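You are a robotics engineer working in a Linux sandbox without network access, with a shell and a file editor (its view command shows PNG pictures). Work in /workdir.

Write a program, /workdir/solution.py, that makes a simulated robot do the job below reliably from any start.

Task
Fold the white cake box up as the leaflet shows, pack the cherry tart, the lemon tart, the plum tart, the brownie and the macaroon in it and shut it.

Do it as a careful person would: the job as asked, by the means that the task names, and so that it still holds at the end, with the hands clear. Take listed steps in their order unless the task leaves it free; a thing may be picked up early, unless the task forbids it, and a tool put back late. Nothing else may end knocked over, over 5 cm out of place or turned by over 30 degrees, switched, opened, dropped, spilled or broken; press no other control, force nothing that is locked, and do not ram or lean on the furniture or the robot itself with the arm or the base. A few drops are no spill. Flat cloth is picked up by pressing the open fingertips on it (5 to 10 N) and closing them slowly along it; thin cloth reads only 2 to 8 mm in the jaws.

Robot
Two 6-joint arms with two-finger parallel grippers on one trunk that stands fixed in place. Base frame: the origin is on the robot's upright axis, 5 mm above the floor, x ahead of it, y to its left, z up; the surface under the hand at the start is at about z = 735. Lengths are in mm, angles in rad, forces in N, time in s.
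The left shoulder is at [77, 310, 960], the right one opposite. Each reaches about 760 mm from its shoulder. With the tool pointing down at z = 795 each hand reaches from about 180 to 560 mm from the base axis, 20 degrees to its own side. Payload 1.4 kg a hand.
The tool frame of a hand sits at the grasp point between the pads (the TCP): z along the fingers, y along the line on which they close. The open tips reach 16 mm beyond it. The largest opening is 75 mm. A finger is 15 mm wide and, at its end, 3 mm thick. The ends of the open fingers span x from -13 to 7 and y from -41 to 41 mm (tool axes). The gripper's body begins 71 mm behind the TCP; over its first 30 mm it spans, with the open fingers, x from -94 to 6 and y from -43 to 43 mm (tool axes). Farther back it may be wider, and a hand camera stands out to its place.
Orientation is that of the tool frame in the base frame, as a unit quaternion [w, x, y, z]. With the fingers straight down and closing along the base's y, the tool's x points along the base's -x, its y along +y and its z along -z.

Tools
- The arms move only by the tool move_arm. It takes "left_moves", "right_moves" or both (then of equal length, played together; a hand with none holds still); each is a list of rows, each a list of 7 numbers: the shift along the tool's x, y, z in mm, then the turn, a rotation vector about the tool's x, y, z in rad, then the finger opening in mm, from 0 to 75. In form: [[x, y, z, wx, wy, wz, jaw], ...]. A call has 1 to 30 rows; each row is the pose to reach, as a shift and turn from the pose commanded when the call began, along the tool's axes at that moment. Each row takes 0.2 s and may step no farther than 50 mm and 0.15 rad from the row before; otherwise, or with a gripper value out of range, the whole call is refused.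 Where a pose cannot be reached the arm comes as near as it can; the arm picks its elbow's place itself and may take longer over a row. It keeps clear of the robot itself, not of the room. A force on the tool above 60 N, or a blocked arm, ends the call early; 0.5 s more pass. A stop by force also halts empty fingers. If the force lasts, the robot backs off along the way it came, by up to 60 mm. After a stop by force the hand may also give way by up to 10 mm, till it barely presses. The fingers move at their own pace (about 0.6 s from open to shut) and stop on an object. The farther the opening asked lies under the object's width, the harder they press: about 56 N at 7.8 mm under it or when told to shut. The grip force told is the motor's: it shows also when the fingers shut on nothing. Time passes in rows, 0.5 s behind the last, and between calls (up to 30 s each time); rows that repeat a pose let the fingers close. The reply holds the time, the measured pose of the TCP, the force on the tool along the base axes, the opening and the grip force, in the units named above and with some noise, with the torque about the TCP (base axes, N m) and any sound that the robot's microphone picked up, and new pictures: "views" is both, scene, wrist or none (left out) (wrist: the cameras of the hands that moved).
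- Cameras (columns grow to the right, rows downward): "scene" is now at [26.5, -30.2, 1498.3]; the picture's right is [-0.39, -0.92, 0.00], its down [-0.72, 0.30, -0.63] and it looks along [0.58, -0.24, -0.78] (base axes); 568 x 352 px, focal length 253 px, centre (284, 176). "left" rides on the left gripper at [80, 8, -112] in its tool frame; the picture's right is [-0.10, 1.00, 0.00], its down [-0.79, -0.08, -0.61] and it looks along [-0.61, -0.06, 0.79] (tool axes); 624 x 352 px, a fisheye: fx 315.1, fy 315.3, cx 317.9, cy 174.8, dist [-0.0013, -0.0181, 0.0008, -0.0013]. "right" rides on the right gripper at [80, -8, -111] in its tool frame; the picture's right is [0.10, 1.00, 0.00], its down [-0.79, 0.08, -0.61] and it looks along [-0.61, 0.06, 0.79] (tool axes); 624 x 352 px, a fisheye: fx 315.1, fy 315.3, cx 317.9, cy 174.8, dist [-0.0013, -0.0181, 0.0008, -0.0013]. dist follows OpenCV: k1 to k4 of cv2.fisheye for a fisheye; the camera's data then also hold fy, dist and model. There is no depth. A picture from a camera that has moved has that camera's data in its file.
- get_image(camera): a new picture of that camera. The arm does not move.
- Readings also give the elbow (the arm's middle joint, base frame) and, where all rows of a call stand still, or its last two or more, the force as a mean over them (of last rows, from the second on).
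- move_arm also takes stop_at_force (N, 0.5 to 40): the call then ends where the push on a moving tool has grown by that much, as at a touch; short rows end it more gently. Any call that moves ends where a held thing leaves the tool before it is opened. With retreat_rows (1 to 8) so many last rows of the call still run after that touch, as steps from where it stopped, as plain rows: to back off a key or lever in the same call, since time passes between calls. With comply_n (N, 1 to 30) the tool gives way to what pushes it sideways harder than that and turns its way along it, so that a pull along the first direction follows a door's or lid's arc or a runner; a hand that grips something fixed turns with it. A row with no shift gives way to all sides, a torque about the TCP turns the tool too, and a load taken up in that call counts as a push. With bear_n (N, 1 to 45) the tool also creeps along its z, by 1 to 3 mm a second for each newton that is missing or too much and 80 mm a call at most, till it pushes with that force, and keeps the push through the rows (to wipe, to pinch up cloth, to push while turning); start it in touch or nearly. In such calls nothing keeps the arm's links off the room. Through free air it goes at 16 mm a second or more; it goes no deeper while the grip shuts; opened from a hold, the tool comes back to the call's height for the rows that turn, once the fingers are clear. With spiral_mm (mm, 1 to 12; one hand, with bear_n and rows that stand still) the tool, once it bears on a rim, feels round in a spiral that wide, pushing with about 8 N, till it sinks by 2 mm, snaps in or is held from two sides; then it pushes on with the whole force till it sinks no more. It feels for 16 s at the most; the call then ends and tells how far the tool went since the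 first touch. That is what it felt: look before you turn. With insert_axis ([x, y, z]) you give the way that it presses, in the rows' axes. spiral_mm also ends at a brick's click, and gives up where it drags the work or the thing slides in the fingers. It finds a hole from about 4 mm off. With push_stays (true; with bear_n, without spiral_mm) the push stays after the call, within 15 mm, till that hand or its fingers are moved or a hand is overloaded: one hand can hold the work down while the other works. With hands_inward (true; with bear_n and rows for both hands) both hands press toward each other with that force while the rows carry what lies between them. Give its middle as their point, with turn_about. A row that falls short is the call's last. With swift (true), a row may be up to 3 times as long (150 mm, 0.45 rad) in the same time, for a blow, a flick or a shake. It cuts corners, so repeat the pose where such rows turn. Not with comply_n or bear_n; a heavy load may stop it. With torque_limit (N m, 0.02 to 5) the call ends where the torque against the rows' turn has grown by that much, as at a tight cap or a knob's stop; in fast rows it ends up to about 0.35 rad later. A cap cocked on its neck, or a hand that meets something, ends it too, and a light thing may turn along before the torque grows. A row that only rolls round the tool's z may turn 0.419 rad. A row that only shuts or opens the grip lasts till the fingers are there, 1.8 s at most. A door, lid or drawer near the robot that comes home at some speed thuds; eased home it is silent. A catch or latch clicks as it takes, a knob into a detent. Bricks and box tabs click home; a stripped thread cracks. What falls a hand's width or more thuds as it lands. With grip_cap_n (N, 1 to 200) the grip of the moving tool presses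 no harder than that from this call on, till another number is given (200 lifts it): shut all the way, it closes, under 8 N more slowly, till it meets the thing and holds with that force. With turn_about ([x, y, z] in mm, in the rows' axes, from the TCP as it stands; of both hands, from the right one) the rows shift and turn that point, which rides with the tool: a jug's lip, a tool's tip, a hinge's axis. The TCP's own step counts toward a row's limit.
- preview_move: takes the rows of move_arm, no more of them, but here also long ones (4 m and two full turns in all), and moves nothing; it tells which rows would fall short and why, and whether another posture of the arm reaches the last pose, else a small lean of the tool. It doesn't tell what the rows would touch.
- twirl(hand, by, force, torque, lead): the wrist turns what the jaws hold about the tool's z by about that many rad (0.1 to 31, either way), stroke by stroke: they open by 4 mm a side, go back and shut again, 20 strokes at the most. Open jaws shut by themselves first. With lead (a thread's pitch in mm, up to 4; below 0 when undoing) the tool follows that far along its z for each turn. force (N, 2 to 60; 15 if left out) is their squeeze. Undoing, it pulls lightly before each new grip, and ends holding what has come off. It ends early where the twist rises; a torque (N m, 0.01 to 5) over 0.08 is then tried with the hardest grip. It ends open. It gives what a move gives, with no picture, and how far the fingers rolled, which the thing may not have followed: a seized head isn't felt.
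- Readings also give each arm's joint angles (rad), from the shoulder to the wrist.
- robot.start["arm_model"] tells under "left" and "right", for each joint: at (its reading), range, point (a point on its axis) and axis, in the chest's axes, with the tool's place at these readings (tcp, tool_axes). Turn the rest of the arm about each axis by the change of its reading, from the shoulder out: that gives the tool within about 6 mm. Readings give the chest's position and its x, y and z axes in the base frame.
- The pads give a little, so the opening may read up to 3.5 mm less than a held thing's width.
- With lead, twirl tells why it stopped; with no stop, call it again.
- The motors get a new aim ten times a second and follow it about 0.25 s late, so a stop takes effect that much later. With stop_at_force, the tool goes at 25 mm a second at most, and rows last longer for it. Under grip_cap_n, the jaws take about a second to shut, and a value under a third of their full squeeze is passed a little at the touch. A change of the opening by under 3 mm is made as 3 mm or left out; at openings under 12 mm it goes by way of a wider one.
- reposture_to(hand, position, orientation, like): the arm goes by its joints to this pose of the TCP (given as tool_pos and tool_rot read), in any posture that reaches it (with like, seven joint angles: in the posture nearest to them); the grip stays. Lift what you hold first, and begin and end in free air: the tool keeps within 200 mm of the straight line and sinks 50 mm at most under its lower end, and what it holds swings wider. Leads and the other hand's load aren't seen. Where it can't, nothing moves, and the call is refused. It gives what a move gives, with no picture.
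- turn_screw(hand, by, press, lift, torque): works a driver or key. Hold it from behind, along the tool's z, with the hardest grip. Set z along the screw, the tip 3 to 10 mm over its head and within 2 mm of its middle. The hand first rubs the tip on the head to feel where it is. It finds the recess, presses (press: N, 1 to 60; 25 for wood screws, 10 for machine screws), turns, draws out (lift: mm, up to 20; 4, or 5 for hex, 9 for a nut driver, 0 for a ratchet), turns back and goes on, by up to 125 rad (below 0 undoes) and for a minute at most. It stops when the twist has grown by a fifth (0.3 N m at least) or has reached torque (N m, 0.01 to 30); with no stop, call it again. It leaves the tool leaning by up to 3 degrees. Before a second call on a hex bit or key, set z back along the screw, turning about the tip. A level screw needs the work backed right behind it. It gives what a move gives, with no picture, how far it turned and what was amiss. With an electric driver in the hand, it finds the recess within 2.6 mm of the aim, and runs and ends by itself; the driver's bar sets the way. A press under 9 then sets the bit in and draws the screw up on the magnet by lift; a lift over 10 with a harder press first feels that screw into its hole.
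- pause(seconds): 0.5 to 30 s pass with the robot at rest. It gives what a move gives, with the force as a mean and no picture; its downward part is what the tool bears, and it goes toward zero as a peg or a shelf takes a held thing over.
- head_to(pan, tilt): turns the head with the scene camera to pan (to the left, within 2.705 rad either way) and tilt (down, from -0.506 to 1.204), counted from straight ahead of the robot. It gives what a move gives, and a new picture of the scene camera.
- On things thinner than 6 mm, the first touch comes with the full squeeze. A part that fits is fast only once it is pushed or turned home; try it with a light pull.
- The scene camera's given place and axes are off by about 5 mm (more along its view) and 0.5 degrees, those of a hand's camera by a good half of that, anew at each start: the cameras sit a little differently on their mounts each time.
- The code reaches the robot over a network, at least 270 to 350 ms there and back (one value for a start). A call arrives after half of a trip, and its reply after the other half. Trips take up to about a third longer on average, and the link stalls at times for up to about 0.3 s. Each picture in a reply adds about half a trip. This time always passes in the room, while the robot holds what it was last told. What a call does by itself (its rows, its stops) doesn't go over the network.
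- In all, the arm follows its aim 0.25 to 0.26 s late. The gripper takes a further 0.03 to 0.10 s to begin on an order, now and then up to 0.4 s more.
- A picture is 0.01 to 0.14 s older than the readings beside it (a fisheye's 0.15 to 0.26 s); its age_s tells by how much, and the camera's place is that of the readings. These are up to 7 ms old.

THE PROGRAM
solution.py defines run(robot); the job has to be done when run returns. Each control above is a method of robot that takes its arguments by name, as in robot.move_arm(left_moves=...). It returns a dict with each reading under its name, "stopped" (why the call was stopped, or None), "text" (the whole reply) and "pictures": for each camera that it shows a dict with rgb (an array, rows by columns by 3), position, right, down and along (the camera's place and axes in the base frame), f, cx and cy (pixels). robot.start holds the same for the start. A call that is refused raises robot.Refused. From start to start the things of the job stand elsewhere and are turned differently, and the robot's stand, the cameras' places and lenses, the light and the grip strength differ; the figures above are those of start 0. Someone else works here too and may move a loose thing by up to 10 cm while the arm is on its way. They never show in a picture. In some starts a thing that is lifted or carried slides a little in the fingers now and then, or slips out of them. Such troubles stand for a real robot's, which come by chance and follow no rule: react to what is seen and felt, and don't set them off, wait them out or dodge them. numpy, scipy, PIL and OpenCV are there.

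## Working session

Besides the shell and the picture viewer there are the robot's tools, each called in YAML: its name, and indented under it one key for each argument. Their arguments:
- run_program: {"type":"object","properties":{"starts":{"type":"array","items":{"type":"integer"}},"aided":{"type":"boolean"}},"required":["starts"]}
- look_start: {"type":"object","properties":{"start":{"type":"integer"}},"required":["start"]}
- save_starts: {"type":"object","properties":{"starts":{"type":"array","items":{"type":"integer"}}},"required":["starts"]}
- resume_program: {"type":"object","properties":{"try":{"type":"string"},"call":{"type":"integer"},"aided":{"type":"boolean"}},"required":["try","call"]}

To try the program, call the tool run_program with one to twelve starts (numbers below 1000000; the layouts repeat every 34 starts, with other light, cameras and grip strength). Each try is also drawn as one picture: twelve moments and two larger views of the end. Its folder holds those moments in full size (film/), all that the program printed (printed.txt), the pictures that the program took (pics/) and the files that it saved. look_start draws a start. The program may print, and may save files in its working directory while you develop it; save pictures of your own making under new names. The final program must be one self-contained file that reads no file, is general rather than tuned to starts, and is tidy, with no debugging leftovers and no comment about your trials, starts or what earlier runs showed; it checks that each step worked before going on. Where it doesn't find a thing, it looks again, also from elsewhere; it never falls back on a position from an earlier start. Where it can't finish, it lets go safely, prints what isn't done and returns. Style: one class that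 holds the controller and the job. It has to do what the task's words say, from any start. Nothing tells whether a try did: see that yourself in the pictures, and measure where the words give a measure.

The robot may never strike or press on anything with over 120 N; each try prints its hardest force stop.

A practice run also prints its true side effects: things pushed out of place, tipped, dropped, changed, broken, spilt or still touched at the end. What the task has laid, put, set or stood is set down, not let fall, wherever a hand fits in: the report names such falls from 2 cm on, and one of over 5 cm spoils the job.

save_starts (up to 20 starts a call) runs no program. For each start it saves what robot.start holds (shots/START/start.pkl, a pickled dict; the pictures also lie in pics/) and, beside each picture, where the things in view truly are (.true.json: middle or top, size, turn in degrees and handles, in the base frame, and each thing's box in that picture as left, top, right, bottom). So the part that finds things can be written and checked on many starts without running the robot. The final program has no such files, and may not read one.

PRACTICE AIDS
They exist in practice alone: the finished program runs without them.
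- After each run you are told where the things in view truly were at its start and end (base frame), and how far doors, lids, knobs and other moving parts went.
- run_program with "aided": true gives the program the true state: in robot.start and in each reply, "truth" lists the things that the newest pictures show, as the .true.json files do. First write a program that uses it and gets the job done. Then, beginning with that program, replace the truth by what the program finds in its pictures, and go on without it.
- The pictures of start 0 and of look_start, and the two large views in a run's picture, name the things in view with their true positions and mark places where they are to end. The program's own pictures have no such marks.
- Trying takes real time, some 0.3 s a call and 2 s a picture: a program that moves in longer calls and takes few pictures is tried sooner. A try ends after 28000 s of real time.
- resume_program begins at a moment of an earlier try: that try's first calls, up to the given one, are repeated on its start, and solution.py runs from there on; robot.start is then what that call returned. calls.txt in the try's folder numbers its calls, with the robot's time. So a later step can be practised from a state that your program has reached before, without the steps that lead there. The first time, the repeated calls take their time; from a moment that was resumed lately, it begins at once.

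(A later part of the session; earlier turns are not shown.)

View /tmp/a.png

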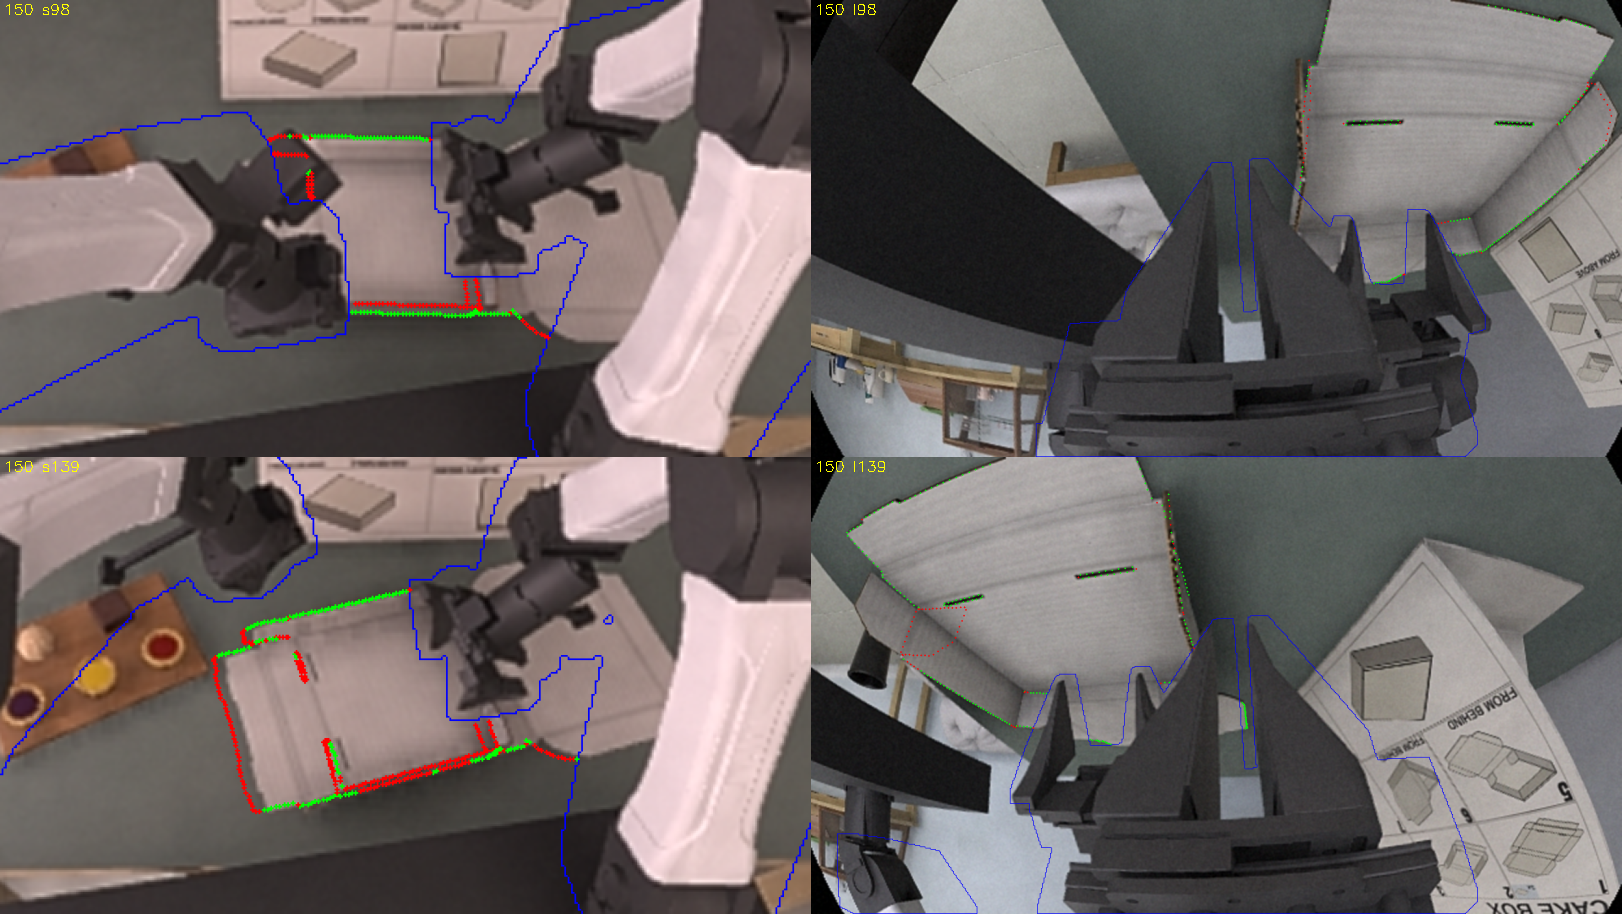

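```bash
cd /workdir/dev; cat p2_see.py
```

```text
    # ------------------------------------------------------------------ the box's model

    def box(self, x=None):
        return nudged(np.eye(4), np.r_[(self.x if x is None else x)[:5], 0]) @ pose(
            rotation(UP * (self.x if x is None else x)[5]))

    def angle(self, name):
        return self.x[CREASE[name]]

    def panel_poses(self, x=None):
        """Each panel's pose in the box frame."""
        x = self.x if x is None else x
        poses = {'floor': np.eye(4)}
        for name in NAMES[1:]:
            parent, point, away, _ = PANELS[name]
            point = np.array([*point, CARD / 2])
            R = rotation(np.array([away[1], -away[0], 0]) * np.radians(x[CREASE[name]]))
            poses[name] = poses[parent] @ pose(R, point - R @ point)
        return poses

    @staticmethod
    def carried(name):
        """Indices of a panel and of all that hang on it."""
        return [NAMES.index(name)] + [i for other in NAMES if PANELS[other][0] == name
                                      for i in CakeBoxPacker.carried(other)]

    @staticmethod
    def rim_points(locked=False):
        """Points round each panel: its index, u, v, the outward normal and the panel beyond (-1 at a cut edge).

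        Once the front wall is locked, its inner wall and the slots no longer stand out.
        """
        rows = []
        for index, name in enumerate(NAMES):
            for outline in [PANELS[name][3]] * (name != 'inner' or not locked) + SLOTS * (name == 'floor' and not locked):
                outline = np.array(outline, float)
                for a, b in zip(outline, np.roll(outline, -1, 0)):
                    count = int(np.linalg.norm(b - a) / 4 + .1)
                    normal = unit([b[1] - a[1], a[0] - b[0]])
                    points = a + np.outer((np.arange(count) + .5) / max(count, 1), b - a)
                    beyond = np.full(count, -1)
                    for i, other in enumerate(NAMES):
                        beyond[inside(PANELS[other][3], points + .5 * normal) & (i != index)] = i
                    rows += [(index, *point, *normal, i) for point, i in zip(points, beyond)]
        return np.array(rows)

    def visible_rims(self, eye, x):
        """The cut edges and outlining creases that an eye sees, in the box frame: panel index, point, normal, tangent."""
        poses = np.array(list(self.panel_poses(x).values()))
        eyes = np.array([apply(inverse(M), eye) for M in poses])
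        over = eyes[:, 2] > CARD / 2
        index, beyond = self.rims[:, [0, 5]].astype(int).T
        rims = self.rims[(beyond < 0) | (eyes[index, 2] < -5) & over[beyond]]
        index = rims[:, 0].astype(int)
        flat = np.c_[rims[:, 1:3], CARD * over[index]]
        sight = unit(eyes[index] - flat)
        facing = (sight[:, :2] * rims[:, 3:5]).sum(1) > 0
        points = np.einsum('nij,nj->ni', poses[index, :3, :3], flat) + poses[index, :3, 3]
        normals = np.einsum('nij,nj->ni', poses[index, :3, :3], np.c_[rims[:, 3:5], facing * (.5 - over[index]) * 2])
        seen = facing | (np.abs(sight[:, 2]) > .08)
        for i, name in enumerate(NAMES):
            local = apply(inverse(poses[i]), points)
            t = (eyes[i, 2] - CARD / 2) / (eyes[i, 2] - local[:, 2] + 1e-9)
            behind = np.flatnonzero((t > 0) & (t < .997) & (index != i) & seen)
            hits = eyes[i] + t[behind, None] * (local[behind] - eyes[i])
            seen[behind[inside(PANELS[name][3], hits)]] = False
        return index[seen], points[seen], normals[seen], np.cross(poses[index, :3, 2], normals)[seen]

    # ------------------------------------------------------------------ seeing

    def camera(self, name, picture, x=None):
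        """A camera's true pose."""
        x = self.x if x is None else x
        axes = np.transpose([picture['right'], picture['down'], picture['along']])
        told = pose(Rotation.from_matrix(axes).as_matrix(), picture['position'])
        if name == 'scene':
            return nudged(told, x[SLACK[name]])
        return self.tool(name, x) @ pose(p=self.mount[name]) @ inverse(self.read_tool(name)) @ told

    @staticmethod
    def hand_parts(jaw):
        """Convex parts of a hand, in its tool frame."""
        return [(FINGER + [0, jaw / 2, 0]) * [1, s, 1] for s in (1, -1)] + BODY

    def hidden(self, name, picture):
        """The pixels that the robot itself covers."""
        mask = np.zeros(picture['rgb'].shape[:2], np.uint8)
        to_camera = inverse(self.camera(name, picture))
        for hand in HANDS:
            parts = self.hand_parts(self.reading[hand + '_gripper_width'])
            parts = [apply(self.tool(hand), part) for part in (parts[:3] if hand == name else parts)]
            if hand != name:
                points = self.forward(hand, self.joints(hand))[2]
                ball = corners((-36, -36, -36), (36, 36, 36))
                parts += [np.vstack([a + ball, b + ball]) for a, b in zip(points[:-1], points[1:])]
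            for part in parts:
                part = apply(to_camera, part)
                share = np.linspace(0, 1, 4)[:, None, None, None]
                part = (part[:, None] * share + part[None] * (1 - share)).reshape(-1, 3)
                part = part[part[:, 2] > 20]
                if len(part) > 2:
                    pixels = np.clip(project(picture, part), -3000, 3000).astype(np.int32)
                    cv2.fillConvexPoly(mask, cv2.convexHull(pixels), 1)
        grow = 5 if name == 'scene' else 11
        return cv2.dilate(mask, np.ones((grow, grow), np.uint8)).astype(np.float32)

    @staticmethod
    def whiteness(picture):
        rgb = picture['rgb'].astype(np.float32)
        return np.log(cv2.GaussianBlur((rgb.min(2) + rgb.mean(2)) / 2, (0, 0), .7) + 60)

    def view_of_rims(self, name, picture, mask, x):
        """The rim points in a picture: panel index, base-frame point, pixel, outward pixel normal, weight."""
        camera, box = self.camera(name, picture, x), self.box(x)
        index, points, normals, tangents = self.visible_rims(apply(inverse(box), camera[:3, 3]), x)
        to_camera = inverse(camera) @ box
        local = apply(to_camera, points)
        pixels = project(picture, local)
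        along = project(picture, apply(to_camera, points + tangents)) - pixels
        across = unit(np.c_[along[:, 1], -along[:, 0]])
        across *= np.sign(((project(picture, apply(to_camera, points + normals)) - pixels) * across).sum(1))[:, None]
        keep = np.all((pixels > 3) & (pixels < np.array(mask.shape[::-1]) - 4), 1) & (unit(local)[:, 2] > .5)
        keep[keep] = mask[pixels[keep, 1].astype(int), pixels[keep, 0].astype(int)] == 0
        weight = np.minimum(1, np.linalg.norm(along, axis=1) * 4 / 3)
        return index[keep], apply(box, points[keep]), pixels[keep], across[keep], weight[keep]

    @staticmethod
    def edges_near(white, mask, pixels, across, reach):
        """For each pixel the way to the nearest good drop from card to background, and its strength."""
        steps = np.arange(-reach - 2, reach + 3.)
        line = pixels[:, None] + steps[None, :, None] * across[:, None]
        aside = 1.5 * np.c_[-across[:, 1], across[:, 0]][:, None]
        profile = (sample(white, line) + sample(white, line + aside) + sample(white, line - aside)) / 3
        drop = (profile[:, :-2] - profile[:, 2:]) * (sample(mask, line)[:, 1:-1] == 0)
        peak = (drop[:, 1:-1] >= drop[:, :-2]) & (drop[:, 1:-1] > drop[:, 2:])
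        merit = peak * np.minimum(drop[:, 1:-1], .2) * (1 - .5 * (steps[2:-2] / reach) ** 2)
        best, row = merit.argmax(1), np.arange(len(pixels))
        a, b, c = drop[row, best], drop[row, best + 1], drop[row, best + 2]
        way = steps[2:-2][best] + np.clip(.5 * (a - c) / (a - 2 * b + c - 1e-9), -.5, .5)
        return way, np.clip((b - .04) / .08, 0, 1) * (merit.max(1) > 0)

    def edge_jacobian(self, name, picture, x, index, points, pixels, across):
        """How far each rim pixel moves along its normal for each part of the state."""
        camera, box = self.camera(name, picture, x), self.box(x)
        to_camera = inverse(camera)
        slope = np.stack([((project(picture, apply(to_camera, points + .1 * e)) - pixels) * across).sum(1) * 10
                          for e in np.eye(3)], 1)
        J = np.zeros((len(points), len(x)))
        J[:, BOX] = np.c_[slope, np.cross(points - box[:3, 3], slope)]
        centre = camera[:3, 3] if name == 'scene' else self.tool(name, x)[:3, 3]
        J[:, SLACK[name]] = -np.c_[slope, np.cross(points - centre, slope)]
        if name != 'scene':
            J[:, OFFSETS[name]] = J[:, SLACK[name]] @ self.forward(name, self.joints(name))[1]
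        for crease, M in list(self.panel_poses(x).items())[1:]:
            _, point, away, _ = PANELS[crease]
            axis, point = (box @ M)[:3, :3] @ [away[1], -away[0], 0], apply(box @ M, [*point, CARD / 2])
            swing = (np.cross(axis, points - point) * slope).sum(1) * np.pi / 180
            J[:, CREASE[crease]] = swing * np.isin(index, self.carried(crease))
        return J

    def fit(self, views, x, reaches, skip=()):
        """Fits the state to the card's edges in the views, starting from x and leaving out the panels to skip.

        Returns the state, its covariance, and for each panel the weight of its rim that was found and in view.
        """
        prior = np.linalg.inv(self.P)
        tally = np.zeros((2, len(NAMES)))
        for reach in reaches:
            parts = []
            for name, picture, white, mask in views:
                index, points, pixels, across, weight = self.view_of_rims(name, picture, mask, x)
                if len(index):
                    near = max(2, reach // 3) if name == 'scene' else reach
                    way, strength = self.edges_near(white, mask, pixels, across, near)
                    J = self.edge_jacobian(name, picture, x, index, points, pixels, across)
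                    parts.append((J, way, strength, weight * ~np.isin(index, skip), index, np.full(len(way), near)))
            if not parts:
                return self.x, self.P, tally
            J, way, strength, weight, index, near = (np.concatenate(part) for part in zip(*parts))
            step = np.zeros(len(x))
            for share in (1, 1 / 2, 1 / 3, 1 / 4, 1 / 4):
                w = strength * weight / (1 + ((way - J @ step) / (share * near + .3)) ** 2) ** 2 / np.maximum(2, near / 2) ** 2
                information = J.T @ (J * w[:, None]) + prior
                step = np.linalg.solve(information, J.T @ (w * way) - prior @ (x - self.x))
            x = x + step
        found = (strength > .2) & (np.abs(way - J @ step) < 1.5)
        tally = np.array([np.bincount(index, weight * found, len(NAMES)), np.bincount(index, weight, len(NAMES))])
        return x, np.linalg.inv(information), tally

    def views(self, pictures):
        return [(name, picture, self.whiteness(picture), self.hidden(name, picture))
                for name, picture in pictures.items()]

    def loosen(self, shift=0., turn=0., **creases):
        """Tells the filter that the box may have slid, or that creases are near new angles: name=(angle, spread)."""
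        self.P[PLACE, PLACE] += np.array([shift, shift, np.radians(turn)]) ** 2
        for name, (angle, spread) in creases.items():
            i = CREASE[name]
            self.P[i] = self.P[:, i] = 0
            self.x[i], self.P[i, i] = angle, spread ** 2

    def scan(self, views, x, name, highest):
        """The angle of a crease at which the edges of what it carries show best."""
        def merit(angle):
            trial, total = x.copy(), -((angle - x[CREASE[name]]) / 40) ** 2
            trial[CREASE[name]] = angle
            for camera, picture, white, mask in views:
                index, _, pixels, across, weight = self.view_of_rims(camera, picture, mask, trial)
                own = np.isin(index, self.carried(name))
                if own.any():
                    way, strength = self.edges_near(white, mask, pixels[own], across[own], 4)
                    total += weight[own] @ (strength * np.exp(-way ** 2 / (1.5 if camera == 'scene' else 6)) - .3)
            return total

        return max(np.arange(0., highest, 2), key=merit)

    def settle(self, views, x, changed, highest, **guess):
        """The fit after a scan of the changed creases, which starts from guessed angles for some of them."""
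        x = x.copy()
        x[[CREASE[name] for name in guess]] = list(guess.values())
        for name in changed:
            x[CREASE[name]] = self.scan(views, x, name, highest)
            self.loosen(**{name: (x[CREASE[name]], 8 if guess else 4)})
        return self.fit(views, x, (10, 8, 6, 4, 3) if guess else (6, 4, 3))

    @staticmethod
    def sound(tally, share=.45):
        """Whether enough of the edges that should show were found."""
        return tally[0].sum() > max(25, share * tally[1].sum())

    def see(self, reply, *changed, highest=111.):
        """Updates the filter from a reply's pictures, after the named creases have changed to angles up to the highest."""
        views = self.views(reply['pictures'])
        skip = [index for name in changed for index in self.carried(name)]
        self.loosen(4, 2)
        for name in NAMES[1:]:
            self.P[CREASE[name], CREASE[name]] += (9. if name == 'back' else 2.) * (self.angle(name) > FLAT)
        starts, unknown = [self.x], set(HANDS) & set(reply['pictures']) - self.calibrated
        for hand in unknown:
            wrist = np.eye(len(self.x))[OFFSETS[hand]][3:5]
            starts += [self.x + polar(size, angle) @ wrist for size in (.08, .16) for angle in range(0, 360, 45)]
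        x, _, tally = max((self.fit(views, start, (24, 16, 10, 6, 4), skip) for start in starts), key=lambda fit: fit[2].sum(1) @ [1, -.5])
        scene = [view for view in views if view[0] == 'scene']
        if scene and tally[0].sum() < .75 * tally[1].sum():
            self.loosen(50, 20)
            for start in self.likely_states(scene[0], self.x[5] + np.radians(np.arange(-45, 46, 3)), 260, skip)[:3]:
                start = self.fit(scene, start, (12, 6), skip)[0]
                other, _, count = self.fit(views, start, (12, 8, 6, 4), skip)
                if count.sum(1) @ [1, -.5] > tally.sum(1) @ [1, -.5] and count[0].sum() > tally[0].sum() / 2:
                    x, tally = other, count
        expected = {name: (self.angle(name), 8) for name in changed}
        guesses = [{}] + [{name: angle} for name in changed[1:] for angle in GUESSES.get(name, ()) if angle < highest]
        fits = (self.settle(views, x, changed, highest, **guess) for guess in guesses)
        x, P, tally = max(fits, key=lambda fit: fit[2].sum(1) @ [1, -.4])
        if not self.sound(tally, .65 if unknown else .45):
            self.loosen(**expected)
            raise Trouble('the box does not look as it should')
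        self.x, self.P = x, P
        return tally

    @staticmethod
    def apex_near(picture, pixel, reach):
        """The end of the dark finger that points up towards this pixel, and its contrast."""
        left, top = np.round(pixel).astype(int) - reach
        grey = cv2.resize(picture['rgb'][top:top + 2 * reach + 8, left:left + 2 * reach + 1].astype(np.float32).mean(2), None,
                          fx=4, fy=4, interpolation=cv2.INTER_CUBIC)
        dark, light = np.percentile(grey[-12:], 8), np.percentile(grey[:4 * reach], 25)
        count, labels = cv2.connectedComponents((grey < (dark + light) / 2).astype(np.uint8))
        rows, columns = np.nonzero(labels == np.bincount(labels[-1], labels[-1] > 0, count).argmax())
        end = [columns[rows <= rows.min() + 8].mean() + .5, rows.min()]
        return np.array([left, top]) + np.array(end) / 4 - .5, (light - dark) * (rows.min() > 0)

    def find_fingertips(self, hand, picture):
        """Learns where the camera sits against the fingertips, from a picture of them over the white card."""
        self.mount[hand] = np.zeros(3)
        to_camera = inverse(self.camera(hand, picture)) @ self.tool(hand)
        tips = np.array([[6.5, s * (self.reading[hand + '_gripper_width'] / 2 + 1.9), 16] for s in (1, -1)])
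        pixels = project(picture, apply(to_camera, tips))
        seen, contrast = zip(*(self.apex_near(picture, self.apex_near(picture, pixel, 28)[0], 12) for pixel in pixels))
        J = np.stack([(project(picture, apply(to_camera, tips - e)) - pixels).ravel() for e in np.eye(3)], 1)
        off = (seen - pixels).ravel()
        mount = np.linalg.solve(J.T @ J + .04 * np.eye(3), J.T @ off)
        good = min(contrast) > 40 and np.abs(J @ mount - off).max() < 1.8 and np.abs(mount).max() < 15
        self.mount[hand] = mount * good
        return good
```

```bash
cd /workdir/dev; cat ov.py | head -80; cat dbg.py | head -120
```

```text
"""ov.py cols scale run:cam:call ... : pictures with the filter's overlay (state after the call's look); cam in capitals: no overlay"""
import sys; sys.path.insert(0,'/workdir/dev')
from logs import *
import solution as S
class R: pass
def at(L,n,after=True):
    rb=R(); rb.start=L[0][1]; st=S.__dict__.pop('STATE',None); s=S.Dev(rb); by={e['n']:(r,e) for _,r,e in L if e}
    s.__dict__.update(copy.deepcopy(by[n+1][1]['pre'])); s.goal={h:S.Way(*g) for h,g in s.goal.items()}; r,e=by[n]
    if not after: s.x,s.P,_,s.mount=copy.deepcopy(e['see'])
    s.log=[('',r,{})]
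    return s,r,e
if __name__=='__main__':
    ims=[];lab=[];C={}; k=float(sys.argv[2])
    for a in sys.argv[3:]:
        run,c,ns=a.split(':'); run=runs(run.replace('_','_start'))[0]; L=C.setdefault(run,None) or load(run); C[run]=L
        for n in map(int,ns.split(',')):
            s,r,e=at(L,n)
            for cc,p in r['pictures'].items():
                if cc[0] in c.lower():
                    im=s.overlay(cc,p) if cc[0] in c else cv2.resize(p['rgb'],None,fx=2,fy=2,interpolation=cv2.INTER_CUBIC)
                    if cc=='scene':
                        u,v=(2*S.project(p,S.apply(S.inverse(s.camera(cc,p)),S.apply(s.box(),[0,30,0])))).astype(int); u=np.clip(u,240,896); v=np.clip(v,135,569); im=im[v-135:v+135,u-240:u+240]
                    ims.append(cv2.resize(im,(int(624*k),int(352*k)),interpolation=cv2.INTER_AREA)); lab.append(f'{run[9:]} {cc[0]}{n}')
    sheet(ims,int(sys.argv[1]),'/tmp/a.png',1,lab)
import pickle, time, sys, copy, traceback
np.set_printoptions(precision=1,suppress=True,linewidth=220)
TN={'right front ear':'fearR','left front ear':'fearL','right back ear':'bearR','left back ear':'bearL','right side':'sideR','left side':'sideL','front wall':'front','wall top':'top','inner wall':'inner','back wall':'back','lid':'lid','lid flap':'flap','right lid wing':'wingR','left lid wing':'wingL'}
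def FAKE(s): return type(s.robot).__name__=='Fake'
def short(c):
    if isinstance(c,Stance): return f'{c.hand[0]}{c.flip:+d}/{c.along:.0f}/{c.pitch}'
    if callable(c): return c.__name__[:5]
    if isinstance(c,(tuple,list)): return '('+' '.join(map(short,c))+')'
    return f'{c:.0f}' if isinstance(c,float) else str(c)
class Dev(CakeBoxPacker):
    def __init__(s,robot):
        s.log=[]; s.truth={}; s.tt={}; s.ncall=0; s.lines=[]; s.left=None
        super().__init__(robot)
        if 'STATE' in globals():
            import base64,zlib; st=pickle.loads(zlib.decompress(base64.b64decode(STATE))); s.__dict__.update(st); s.goal={h:Way(*g) for h,g in s.goal.items()}; s.reading.update(robot.start if not FAKE(s) else {})
        s.rims=s.rim_points(s.clicks>1); s.note(robot.start); s.log.append(('start',robot.start,None))
    def say(s,*a):
        s.lines.append(f'{s.ncall:3d} '+' '.join(map(str,a)))
    def state(s):
        d={k:copy.deepcopy(v) if k not in('table','free','scenery','board') else v for k,v in s.__dict__.items() if k not in('robot','log','rims','skin','hulls','goal','reading','lines') and not callable(v)}
        d['goal']={h:tuple(g) for h,g in s.goal.items()}; d['reading']={k:v for k,v in s.reading.items() if k not in('pictures','truth','text')}; return d
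    def note(s,r):
        for t in r.get('truth',[]):
            n=t['name'].replace('white cake box ',''); n=TN.get(n,n); s.truth[n]=t; s.tt[n]=s.ncall
    def call(s,name,**a):
        pre=s.state(); r=super().call(name,**a); s.ncall+=1; s.note(r)
        stack=[f.name for f in traceback.extract_stack()[:-1] if f.name not in('move','call','travel','<lambda>')]
        s.log.append((name,r,dict(pre=pre,n=s.ncall,args=a,tag='/'.join(stack[-3:]))))
        for l in r['text'].split('\n'):
            if ('reach' in l or 'heard' in l) and not r['stopped']: s.say('!!',l[:150],stack[-1])
        if r['stopped']: s.say('!!',r['stopped'][:75],stack[-1])
        return r
    def errors(s):
        b=s.truth.get('white cake box'); out=''
        if s.tt.get('white cake box')==s.ncall:
            e=s.x[:3]+[0,0,1.5]-b['centre']; y=np.degrees(wrapped(s.x[5]-np.radians(b['yaw'])))
            if abs(e).max()>4.5 or abs(y)>1.5 or b['tilt']: out+=f" ERR box{e} {y:.1f} t{b['tilt']}"
        for n in NAMES[1:]:
            if s.tt.get(n)==s.ncall and abs(s.truth[n]['now']-s.angle(n))>(5 if n not in('top','inner') else 8): out+=f" ERR {n} {s.angle(n):.0f}/{s.truth[n]['now']:.0f}"
        return out
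    def see(s,reply,*changed,**kw):
        if FAKE(s):
            if s.angle('inner')>70: s.clicks=2
            if changed in(('back','lid'),('lid',)): s.loosen(back=(88,1),lid=(93,1))
            if changed==('lid','flap') and s.angle('lid')>70: s.loosen(flap=(90,1))
            return np.ones((2,len(NAMES)))*30
        s.log[-1][2]['see']=(s.x.copy(),s.P.copy(),changed,dict(s.mount)); was=s.x[PLACE]
        t=super().see(reply,*changed,**kw); d=s.x[PLACE]-was; d[2]=np.degrees(d[2]); e=s.errors(); q=t[0].sum()/t[1].sum()
        if changed or e or q<.72 or abs(d).max()>5: s.say('  see',f'{q:.2f}',*(f'{n}={s.angle(n):.0f}' for n in changed),f'moved {d}' if abs(d).max()>3 else '',e)
        return t
    def bend(s,name,st,*a):
        r=super().bend(name,st,*a); s.say(f"  bend {name} plan {r[0]:.0f} jaw {s.goal[st.hand].jaw:.0f} w {s.reading[st.hand+'_gripper_width']:.0f} g {s.reading[st.hand+'_grasp_force']}"); return r
    def prise(s,name,st,*a):
        r=super().prise(name,st,*a); s.say(f"  bend {name} plan {r[0]:.0f} lift {s.reading[st.hand+'_gripper_width']:.0f} {s.reading[st.hand+'_grasp_force']}"); return r
    def unbend(s,h,*a):
        d=gap(s.tool(h),s.goal[h].pose)[:3]@a[0].args[0][:3,1]; abs(d)>12 and s.say(f'  drift {d:.0f}'); return super().unbend(h,*a)
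    def level_on(s,h,make,axis):
        n=len(s.log); t=super().level_on(h,make,axis); s.say(f'  level {t:.1f} P{-make(0).push[2]:.0f}'+'*'*int(s.slippery),','.join(f"{10*axis@r[h+'_moment']:.0f}" for _,r,_ in s.log[n:])); return t
    def find_fingertips(s,h,p):
        ok=super().find_fingertips(h,p); s.say('  tips',h,ok,s.mount[h]); return ok
    def make_room(s,steps):
        s.left=len(steps) if steps[0].what else s.left; t=time.process_time(); c=super().make_room(steps); s.say(steps[0].what.upper(),short(c),f'room {steps[0].plan()[0]:.0f} cpu {time.process_time()-t:.0f}'); return c
    def slide(s,target):
        s.say('SLIDE',s.x[PLACE]*[1,1,57.3],'->',target*[1,1,57.3]); super().slide(target)
    def drag(s,step):
        a=s.x[PLACE]; super().drag(step); s.say('DRAG',a*[1,1,57.3],'->',s.x[PLACE]*[1,1,57.3])
    def draw_board(s):
        if s.left: return
        a=GRID[s.board].mean(0); n=s.ncall; super().draw_board(); s.ncall>n and s.say('BOARD',a,'->',GRID[s.board].mean(0))
    def close_on(s,h,kind,way):
        n=s.ncall; super().close_on(h,kind,way); s.say('  grip',s.ncall-n,f'{s.goal[h].jaw:.1f}',s.reading[h+'_gripper_width'],s.reading[h+'_grasp_force'])
    def slide_grip(s,path):
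        g,p=super().slide_grip(path); len(path)>2 and s.say('  grip',short(g),len(p),'of',len(path)); return g,p
    def failed(s,step,t):
        s.say('FAIL',str(t)[:110],[f'{f.name}:{f.lineno}' for f in traceback.extract_tb(t.__traceback__)][1:]); s.let_go()
    def note_pastry(s,kind,place):
        super().note_pastry(kind,place); t=s.truth.get(kind)
        if t and s.tt[kind]==s.ncall and not FAKE(s) and s.ncall>8:
            e=place-[*t['centre'][:2],t['foot_top_z'][0],t['yaw']]; e[3]=(e[3]+45)%90-45 if kind=='brownie' else 0
            if abs(e[:3]).max()>18 or traceback.extract_stack()[-2].name=='find_near': s.say('  ',kind,'in' if kind in s.packed else 'at',place[:2].round(),'err',e.round(),'tilt',t['tilt'])
    def find_near(s,hand,reply,kind,place):
        if FAKE(s): return s.note_pastry(kind,place)
        super().find_near(hand,reply,kind,place)
    def find_pastries(s,view):
        if not(FAKE(s) and s.ncall>4): super().find_pastries(view)
    def survey(s):
        if 'STATE' not in globals(): super().survey()
    def steps(s): return super().steps()[-(s.left or 99):]
    def overlay(s,name,pic,x=None,k=2):
        x=s.x if x is None else x; mask=s.hidden(name,pic)
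        im=cv2.resize(pic['rgb'],None,fx=k,fy=k,interpolation=cv2.INTER_CUBIC)
        cs,_=cv2.findContours(cv2.resize(mask.astype(np.uint8),None,fx=k,fy=k),cv2.RETR_LIST,cv2.CHAIN_APPROX_NONE); cv2.drawContours(im,cs,-1,(0,0,255),1)
        idx,P,uv,n,w=s.view_of_rims(name,pic,mask,x)
        if len(idx):
            way,st=s.edges_near(s.whiteness(pic),mask,uv,n,3)
            for p,g in zip(uv,(st>.2)&(abs(way)<1.5)): cv2.circle(im,tuple(int(v) for v in (p+.5)*k),1,(0,255,0) if g else (255,0,0),-1)
        return im
    def save(s):
        open('notes.txt','w').write('\n'.join(s.lines)+'\n')
        if not FAKE(s): s.log.append(('end',{},dict(pre=s.state(),n=s.ncall+1))); pickle.dump(s.log,open('log.pkl','wb'))
def run(robot):
    s=getattr(robot,'Dev',Dev)(robot) if type(robot).__name__=='Fake' else Dev(robot)
    try: exp(s)
    except Exception as e: s.say('EXC',repr(e),[f'{f.name}:{f.lineno}' for f in traceback.extract_tb(e.__traceback__)][2:])
    s.say('END t',round(s.reading['t']),'cpu',round(time.process_time())); s.save(); return s
WATCH=('front','top','inner','fearR','fearL','sideR','sideL')
def rep(s,h,cr,*names):
    if FAKE(s) or not s.truth: return
    F=inverse(s.crease(cr)); T=F@s.tool(h); r=s.reading; w=r[h+'_gripper_width']; j=w/2+1.2
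    s.say(sorted(apply(T,TIP+[[0,j,0],[0,-j,0]])[:,1:].round().astype(int).tolist()),round(np.degrees(np.arctan2(T[1,2],-T[2,2]))),'F',(F[:3,:3]@r[h+'_ft_force']).round(),'w',w,'g',r[h+'_grasp_force'],[round(s.truth[k]['now']) if s.tt.get(k)==s.ncall else '-' for k in names],s.truth['white cake box']['centre'],s.truth['white cake box']['tilt'],tab(s) if 'inner' in names else '')
def tab(s):
    a=np.radians(np.cumsum([s.truth[k]['now'] for k in WATCH[:3]])); L=np.array([41.2,6.8,41.7]); return f'tab {-86.5-L@np.cos(a):.1f}/{1.5+L@np.sin(a):.1f}'
```

```bash
cd /workdir/runs; grep -h "tips" 17[0-8]_start150/notes.txt; echo; grep -H "tips" 17[3-8]_start*/notes.txt | sed 's/\/notes.txt: *[0-9]* *tips//' | awk '{$1=$1};1' | python3 -c "
import sys,re,numpy as np
M=[]
for l in sys.stdin:
    v=np.array(re.search(r'\[(.*)\]',l).group(1).split(),float); M.append(v)
    if abs(v).max()>8 or 'False' in l: print(l.strip())
M=np.array(M); print(len(M),M.mean(0),M.std(0))
"; cd ../dev; ./nt.sh 175_150 60 125 | grep -E "FOLD|ear|FAIL" | cut -c1-120; cat logs.py
```

```text
  3   tips right True [ 1.8 -1.  -6. ]
  6   tips left False [ 0. -0. -0.]
  7   tips left True [-3.8 -2.5  0.8]
  3   tips right True [ 1.7 -1.1 -6. ]
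  6   tips left True [  4.9  -6.3 -13.3]

173_start134 left False [0. 0. 0.]
175_start150 left False [ 0. -0. -0.]
175_start151 left False [-0. -0. 0.]
175_start157 left False [-0. -0. 0.]
178_start134 left False [0. 0. 0.]
178_start136 left False [ 0. -0. -0.]
178_start150 left True [ 4.9 -6.3 -13.3]
70 [ 0.59857143 -0.36142857 -0.94714286] [2.00381728 1.9547227  2.73118088]
 60 see 0.77 sideL=85 ERR fearL 0/-6 ERR bearL 0/-6
 62 see 0.69 ERR fearL 0/-6 ERR bearL 0/-6
 65 see 0.73 ERR fearL 0/-6 ERR bearL 0/-6
 65 FOLD THE RIGHT BACK EAR IN ((left 0 -115 -60 38 75) r+1/0/10) room 9 cpu 24
 69 see 0.73 ERR fearL 0/-6
 71 see 0.72 ERR fearL 0/-6
 73 see 0.74 sideR=84 bearR=92 ERR fearL 0/-6 ERR bearL 0/-6
 77 FOLD THE LEFT BACK EAR IN ((left 0 -115 -60 38 75) r-1/0/10) room 17 cpu 2
 79 see 0.71 ERR fearL 0/-6 ERR bearL 0/-6
 81 see 0.69 ERR fearL 0/-6 ERR bearL 0/-6
 83 see 0.75 sideL=84 bearL=91 ERR fearL 0/-6
 87 FOLD THE RIGHT FRONT EAR IN ((right 0 115 60 38 75) l-1/0/20) room 25 cpu 0
 92 see 0.73 sideR=83 fearR=82 
 95 FOLD THE LEFT FRONT EAR IN ((left 45 -162 -90 38 75) r-1/0/30) room 12 cpu 0
 96 see 0.78 ERR fearL 0/-6
 98 see 0.65 moved [1.5 3.6 0.3] ERR fearL 0/-6
100 see 0.72 sideL=90 fearL=77 ERR fearL 77/83
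104 see 0.86 ERR fearL 77/83
113 see 0.83 top=13 moved [0.4 4.4 -0.1] ERR fearL 78/83
115 see 0.81 top=21 ERR fearL 78/83
117 see 0.79 top=28 ERR fearL 78/83
119 see 0.79 top=32 ERR fearL 78/83
124 FOLD THE FRONT WALL UP r+1/0/0 room 48 cpu 0
import sys,pickle,glob,copy; sys.path.insert(0,'/workdir'); sys.path.insert(0,'/workdir/dev')
import numpy as np, cv2
from PIL import Image
def load(run): return pickle.load(open(f'/workdir/runs/{run}/log.pkl','rb'))
def runs(pat): return sorted(p.split('/')[-2] for p in glob.glob(f'/workdir/runs/{pat}/log.pkl'))
def sheet(ims,cols,out='/tmp/a.png',k=1,labels=None):
    ims=[cv2.resize(np.ascontiguousarray(i if i.ndim==3 else np.dstack([i]*3)).astype(np.uint8),(int(ims[0].shape[1]*k),int(ims[0].shape[0]*k)),interpolation=cv2.INTER_AREA if k<=1 else cv2.INTER_CUBIC) for i in ims]
    for i,l in zip(ims,labels or []): cv2.putText(i,str(l),(3,14),0,.5,(255,255,0),1)
    while len(ims)%cols: ims.append(ims[0]*0)
    Image.fromarray(np.vstack([np.hstack(ims[i:i+cols]) for i in range(0,len(ims),cols)])).save(out)
```

```bash
cd /workdir/dev; rm -f /tmp/*.png; python3 ov.py 2 1.2 178_150:L:6 175_150:L:6,7 178_134:L:6; grep -n "def calibrate" -A26 p3_survey.py; grep -n "def vantage" -A22 p3_survey.py
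```

```text
2:    def calibrate(self, hand):
3-        """Learns a hand's true pose from two looks at the box, before that hand first works."""
4-        if hand in self.calibrated:
5-            return
6-        found, brightest = False, self.robot.start['pictures'][hand]['rgb']
7-        spot = min(apply(self.box(), [[0, -110, 0], [0, 0, 0]]), key=lambda point: np.linalg.norm(point - PARKED[hand].pose[:3, 3]))
8-        looks = [(205, (0, 40, -40, 80, -80)), (260, (70, -70, 40, -40, 0)), (190, (-30, 30, 0)), (200, (30, 60, -60, 0))]
9-        for count, (distance, rolls) in enumerate(looks):
10-            if found and count > 1:
11-                break
12-            vantage = self.vantage(hand, spot, distance, rolls)
13-            self.park(OTHER[hand])
14-            reply = self.travel(hand, vantage, 75., hold=2, views='both')
15-            brightest = np.maximum(brightest, reply['pictures'][hand]['rgb'])
16-            found = found or self.find_fingertips(hand, {**reply['pictures'][hand], 'rgb': brightest})
17-            self.see(reply)
18-            self.learn_white(self.views({hand: reply['pictures'][hand]})[0])
19-        self.calibrated.add(hand)
20-
21-    def call_up(self, hand):
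22-        """Gets a hand ready to work alone."""
23-        self.calibrate(hand)
24-        self.park(OTHER[hand])
25-
26-    # ------------------------------------------------------------------ the table and what is on it
27-
28-    def from_above(self, view, places, height):
```

View /tmp/a.png

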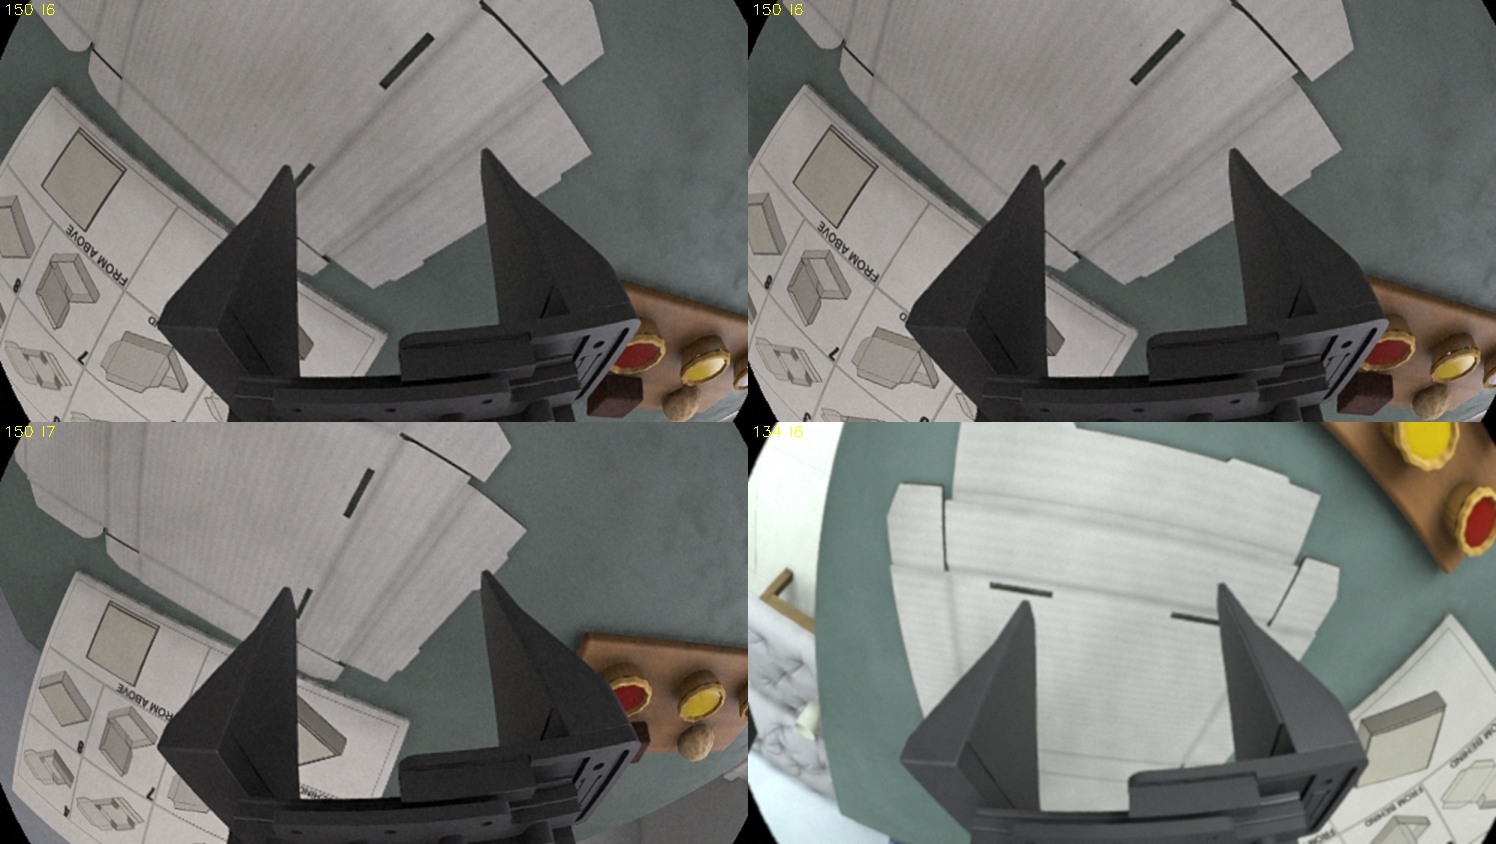

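```bash
cd /workdir/dev; cat > t_tip.py <<'E'
from ov import *
for run in runs('17[3-8]_start*'):
    L=load(run); out=run
    for hand in ('right','left'):
        ns=[e['n'] for _,r,e in L if e and 'calibrate' in e.get('tag','').split('/')[-1] and hand in r.get('pictures',{}) and hand+'_moves' in e['args']]
        b=L[0][1]['pictures'][hand]['rgb'] if hand in L[0][1]['pictures'] else None
        if b is None: continue
        ms=[]
        for n in ns:
            s,r,e=at(L,n); b=np.maximum(b,r['pictures'][hand]['rgb']); ok=S.CakeBoxPacker.find_fingertips(s,hand,{**r['pictures'][hand],'rgb':b}); ms.append((ok,s.mount[hand]))
        if len(ms)>1:
            d=np.linalg.norm(ms[1][1]-ms[0][1]); out+=f' {hand[0]} {d:.1f}'+(f' {ms}' if d>1.5 else '')
    print(out)
E
time python3 t_tip.py | cut -c1-200
```

```text
173_start117 r 0.2 l 0.3
173_start119 r 0.5 l 0.6
173_start121 r 0.4 l 0.6
173_start132 r 0.1 l 0.2
173_start134 r 0.9 l 3.5 [(np.False_, array([0., 0., 0.])), (np.True_, array([1.6, 2.4, 1.9]))]
173_start140 r 0.3 l 0.4
173_start141 r 0.3 l 0.3
173_start145 r 0.4 l 0.6
174_start109 r 0.6 l 0.4
174_start135 r 0.3 l 0.4
175_start147 r 0.3 l 0.3
175_start148 r 0.5 l 0.5
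175_start149 r 0.4 l 0.4
175_start150 r 0.5 l 4.6 [(np.False_, array([ 0., -0., -0.])), (np.True_, array([-3.8, -2.5,  0.8]))]
175_start151 r 0.3 l 1.6 [(np.False_, array([-0., -0.,  0.])), (np.True_, array([-0.9, -1. ,  0.9]))]
175_start152 r 0.4 l 0.4
175_start153 r 0.3 l 0.5
175_start154 r 0.2 l 0.7
175_start155 r 0.5 l 0.5
175_start156 r 0.3 l 0.6
175_start157 r 0.6 l 4.0 [(np.False_, array([-0., -0.,  0.])), (np.True_, array([-1.2, -0.8,  3.7]))]
175_start158 r 0.2 l 0.4
178_start133 r 0.4 l 0.4
178_start134 r 0.6 l 3.3 [(np.False_, array([0., 0., 0.])), (np.True_, array([1.4, 2.3, 1.9]))]
178_start136 r 0.4 l 4.1 [(np.False_, array([ 0., -0., -0.])), (np.True_, array([ 3.8, -0.6,  1.4]))]
178_start139 r 0.3 l 0.2
178_start143 r 0.6 l 0.2
178_start150 r 0.5 l 17.0 [(np.True_, array([  4.9,  -6.3, -13.3])), (np.True_, array([-3.6, -2.5,  0.8]))]
178_start152 r 0.3 l 0.5
178_start154 r 0.2 l 0.5
178_start160 r 0.3 l 0.4
178_start161 r 0.2 l 0.1
real	0m13.024s
user	0m11.635s
sys	0m1.589s
```

```bash
cd /workdir/dev; cat > /tmp/e.py <<'E'
from ed import sub
sub('p3_survey.py',"""        found, brightest = False, self.robot.start['pictures'][hand]['rgb']
""","""        brightest = self.robot.start['pictures'][hand]['rgb']
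""")
sub('p3_survey.py',"""            if found and count > 1:
                break
            vantage = self.vantage(hand, spot, distance, rolls)
""","""            vantage, mount = self.vantage(hand, spot, distance, rolls), self.mount[hand]
""")
sub('p3_survey.py',"""found = found or self.find_fingertips""","""found = self.find_fingertips""")
sub('p3_survey.py',"""            self.learn_white(self.views({hand: reply['pictures'][hand]})[0])
""","""            self.learn_white(self.views({hand: reply['pictures'][hand]})[0])
            if count and found and np.linalg.norm(self.mount[hand] - mount) < 5:
                break
""")
sub('p3_survey.py','''from two looks at the box, before that hand first works."""''','''from two or more looks at the box, before that hand first works."""''')
sub('p2_see.py',"np.abs(mount).max() < 15","np.abs(mount).max() < 12")
E
python3 - < /tmp/e.py; cat p8_job.py; ./nt.sh 178_154 120 200 | cut -c1-190
```

```text
    # ------------------------------------------------------------------ the job

    def steps(self):
        def flap(what, name):
            return Step(what, [name], partial(self.flap_stance, name), partial(self.fold_flap, name))

        def ear(what, name):
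            return Step(f'fold the {what} ear in', [PANELS[name][0], name], partial(self.ear_stances, name), partial(self.fold_ear, name))

        def side(what, pick):
            return Step(what, ['sideR', 'sideL'], partial(self.side_stance, pick), lambda choice: self.fold_flap(*choice))

        return [side('fold one side up', max), side('fold the other side up', min),
                ear('right back', 'bearR'), ear('left back', 'bearL'), ear('right front', 'fearR'), ear('left front', 'fearL'),
                flap('crease the top of the front wall', 'top'), flap('fold the front wall up', 'front'),
                Step('roll the inner wall over and lock its tabs', ['front', 'inner'], self.roll_stances, self.double_wall),
                flap('fold the right wing in', 'wingR'), flap('fold the left wing in', 'wingL'), flap('fold the flap in', 'flap'),
                Step('fold the back wall up', ['back'], self.raise_stances, self.raise_back),
                Step('bring the box to where it can be shut', [], self.shut_stances, lambda _: None),
                *(Step(f'pack the {kind}', [], partial(self.pack_stances, kind), partial(self.pack, kind)) for kind in PASTRIES),
                Step('shut the lid', ['back', 'lid', 'flap'], self.shut_stances, self.shut)]

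    def let_go(self):
        """Takes both hands off the work and parks them. Returns those that could not be parked."""
        hands = sorted(HANDS, key=lambda each: np.linalg.norm(self.goal[each].push[:3]))
        for hand in hands * 3:
            if hand in hands:
                with suppress(Trouble, self.robot.Refused):
                    self.lift_off(hand)
                    hands.remove(hand)
        return hands

    def look_again(self, creases):
        """Finds how the box is after a failure: from the head while no arm hides it, then from one hand after the other."""
        with suppress(Trouble):
            reply = self.call('get_image', camera='scene')
            self.see(reply, *creases)
            if self.lid_level(30) and self.pastries_show(reply):
                self.loosen(40, 8, back=(47, 8), lid=(30, 10))
                self.see(reply, *creases, highest=70)
        for hand in sorted(self.calibrated or ['right'], reverse=self.failures % 2):
            with suppress(Trouble):
                return self.see(self.travel(hand, self.vantage(hand, self.x[:3], 290), 75., hold=2, views='both'), *creases)
            self.park(hand)
        raise Trouble('the box is not seen as it should be')

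    def attempt(self, steps):
        """Does the first of the steps, with further tries if it fails. Tells whether it is done."""
        for self.failures in range(TRIES):
            try:
                if self.failures:
                    self.look_again(steps[0].creases)
                steps[0].do(self.make_room(steps))
                return True
            except (Trouble, self.robot.Refused) as trouble:
                self.failed(steps[0].what, trouble)
        return False

    def failed(self, what, trouble):
        print(f'A try to {what} failed: {trouble}.')
        self.let_go()

    def work(self):
        try:
            self.survey()
        except (Trouble, self.robot.Refused) as trouble:
            print(f'Nothing is done: {trouble}.')
        else:
            try:
                self.draw_board()
            except (Trouble, self.robot.Refused) as trouble:
                self.failed('draw the board nearer', trouble)
            steps = self.steps()
            while steps and self.attempt(steps):
                steps.pop(0)
            print(f'Not done: {", ".join(step.what for step in steps)}.' if steps else 'The box is folded, packed and shut.')
        for hand in self.let_go():
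            print(f'The {hand} hand could not be parked.')
121 see 0.82 sideR=82 fearR=82 
125 SLIDE [381. -293.1 178.2] -> [355. -150. 185.]
125 grip (sideR r+1/0/0 0) 13 of 13
129 FOLD THE LEFT FRONT EAR IN ((right 0 115 90 38 75) l+1/0/20) room 26 cpu 11
130 see 0.63 
134 see 0.88 sideL=84 fearL=81 
137 CREASE THE TOP OF THE FRONT WALL r+1/0/0 room 38 cpu 0
145 level -2.3 P24 10,9,10,9,9,-5
147 bend top plan 52 lift 49 0.0
148 see 0.87 top=1 
155 level -2.3 P24 10,9,9,8,9,-0
157 bend top plan 53 lift 54 6.0
158 see 0.89 top=9 
159 bend top plan 58 jaw 51 w 55 g 6.5
160 see 0.88 top=15 
161 bend top plan 66 jaw 49 w 53 g 6.4
162 see 0.88 top=23 
163 bend top plan 77 jaw 45 w 47 g 0.1
164 see 0.87 top=35 
166 bend top plan 135 jaw 22 w 23 g 0.1
167 see 0.83 top=69 
167 FOLD THE FRONT WALL UP r+1/0/0 room 45 cpu 0
168 bend front plan 40 jaw 41 w 44 g 6.0
169 see 0.73 front=16 
170 bend front plan 70 jaw 44 w 47 g 2.1
171 see 0.80 front=34 
171 SLIDE [354.5 -152.4 183.9] -> [370. -200. 185.]
171 grip (sideR r+1/0/0 0) 13 of 13
172 see 0.71 
175 see 0.62 moved [-2.3 11. 2.2] ERR front 33/23
175 grip (sideR r+1/0/0 0) 13 of 13
176 see 0.70 ERR front 31/23
179 see 0.70 moved [-0.4 7.7 1.4] ERR front 29/23
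179 ROLL THE INNER WALL OVER AND LOCK ITS TABS (r+1/-50/8 l+1/45/0) room 5 cpu 75
182 bend front plan 84 jaw 52 w 53 g 0.0
183 see 0.74 top=71 ERR fearR 93/86 ERR fearL 93/86
184 [[-45, 36], [1, -5]] -42 F [3. 5. 21.] w 59.2 g 0.1 [91, 82, 10, 108, 106, 88, 88] [372.0, -194.0, 743.0] 0 tab -37.2/41.1
185 [[-45, 36], [0, -5]] -42 F [4. 7. 19.] w 58.8 g 0.2 [91, 85, 7, 109, 106, 89, 89] [372.0, -195.0, 743.0] 0 tab -37.1/40.5
186 [[-22, -7], [5, -15]] -17 F [3. 3. 30.] w 25.5 g 19.4 [91, 98, 55, 93, 93, 91, 90] [372.0, -195.0, 743.0] 0 tab -61.1/4.1
187 [[-25, 5], [1, -3]] -18 F [4. 0. 10.] w 25.1 g 16.2 [90, 98, 56, 90, 90, 91, 90] [372.0, -195.0, 743.0] 0 tab -61.8/4.0
188 [[-32, 12], [2, 10]] -3 F [-2. 3. -2.] w 32.2 g 1.3 [90, 97, 49, 90, 90, 91, 90] [372.0, -195.0, 743.0] 0 tab -56.7/7.4
189 [[-32, 20], [3, 18]] -3 F [4. -6. -2.] w 32.1 g 0.5 [88, 97, 44, 89, 89, 90, 90] [372.0, -195.0, 743.0] 0 tab -53.4/11.1
190 [[-18, 19], [3, 18]] -3 F [-0. 0. 0.] w 18.3 g 51.3 [88, 94, 64, 90, 90, 90, 90] [372.0, -195.0, 743.0] 0 tab -64.6/4.0
191 !! left hand out of reach, approached as far as the arm can: row 6 (row 6: the arm would meet the other arm; short by 3.0 mm and 0.017 rad) squeeze_home
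192 !! left hand out of reach, approached as far as the arm can: row 7 (row 7: the arm would meet the other arm; short by 8.0 mm and 0.017 rad) squeeze_home
193 [[-10, 2], [9, 3]] 1 F [-2. -0. 29.] w 17.4 g 45.2 [90, 85, 76, 91, 90, 89, 89] [372.0, -195.0, 743.0] 0 tab -66.7/3.9
194 [[-15, -1], [9, 0]] 1 F [1. -5. 24.] w 21.6 g 4.7 [88, 87, 75, 89, 89, 89, 89] [372.0, -195.0, 743.0] 0 tab -67.0/3.9
195 !! left hand out of reach, approached as far as the arm can: row 1 (row 1: the arm would meet the other arm; short by 24.0 mm and 0.052 rad) squeeze_home
195 FAIL a move ended early (out of reach) ['double_wall:1570', 'squeeze_home:1533', 'move:492']
197 !! left hand out of reach, approached as far as the arm can: row 1 (row 1: the arm would meet the other arm; short by 41.0 mm and 0.017 rad) park
198 !! right hand out of reach, approached as far as the arm can: row 2 (row 2: the arm would meet the other arm; short by 13.0 mm and 0.052 rad) lift_off
199 see 0.92 front=104 inner=104 ERR front 104/88 ERR inner 104/74
199 FAIL there is no clear way for the right hand ['look_again:2312', 'park:638', 'travel:626', 'route:621']
200 see 0.94 front=104 inner=104 ERR front 104/88 ERR inner 104/74
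200 FAIL there is no clear way for the left hand ['look_again:2312', 'park:638', 'travel:626', 'route:621']
```

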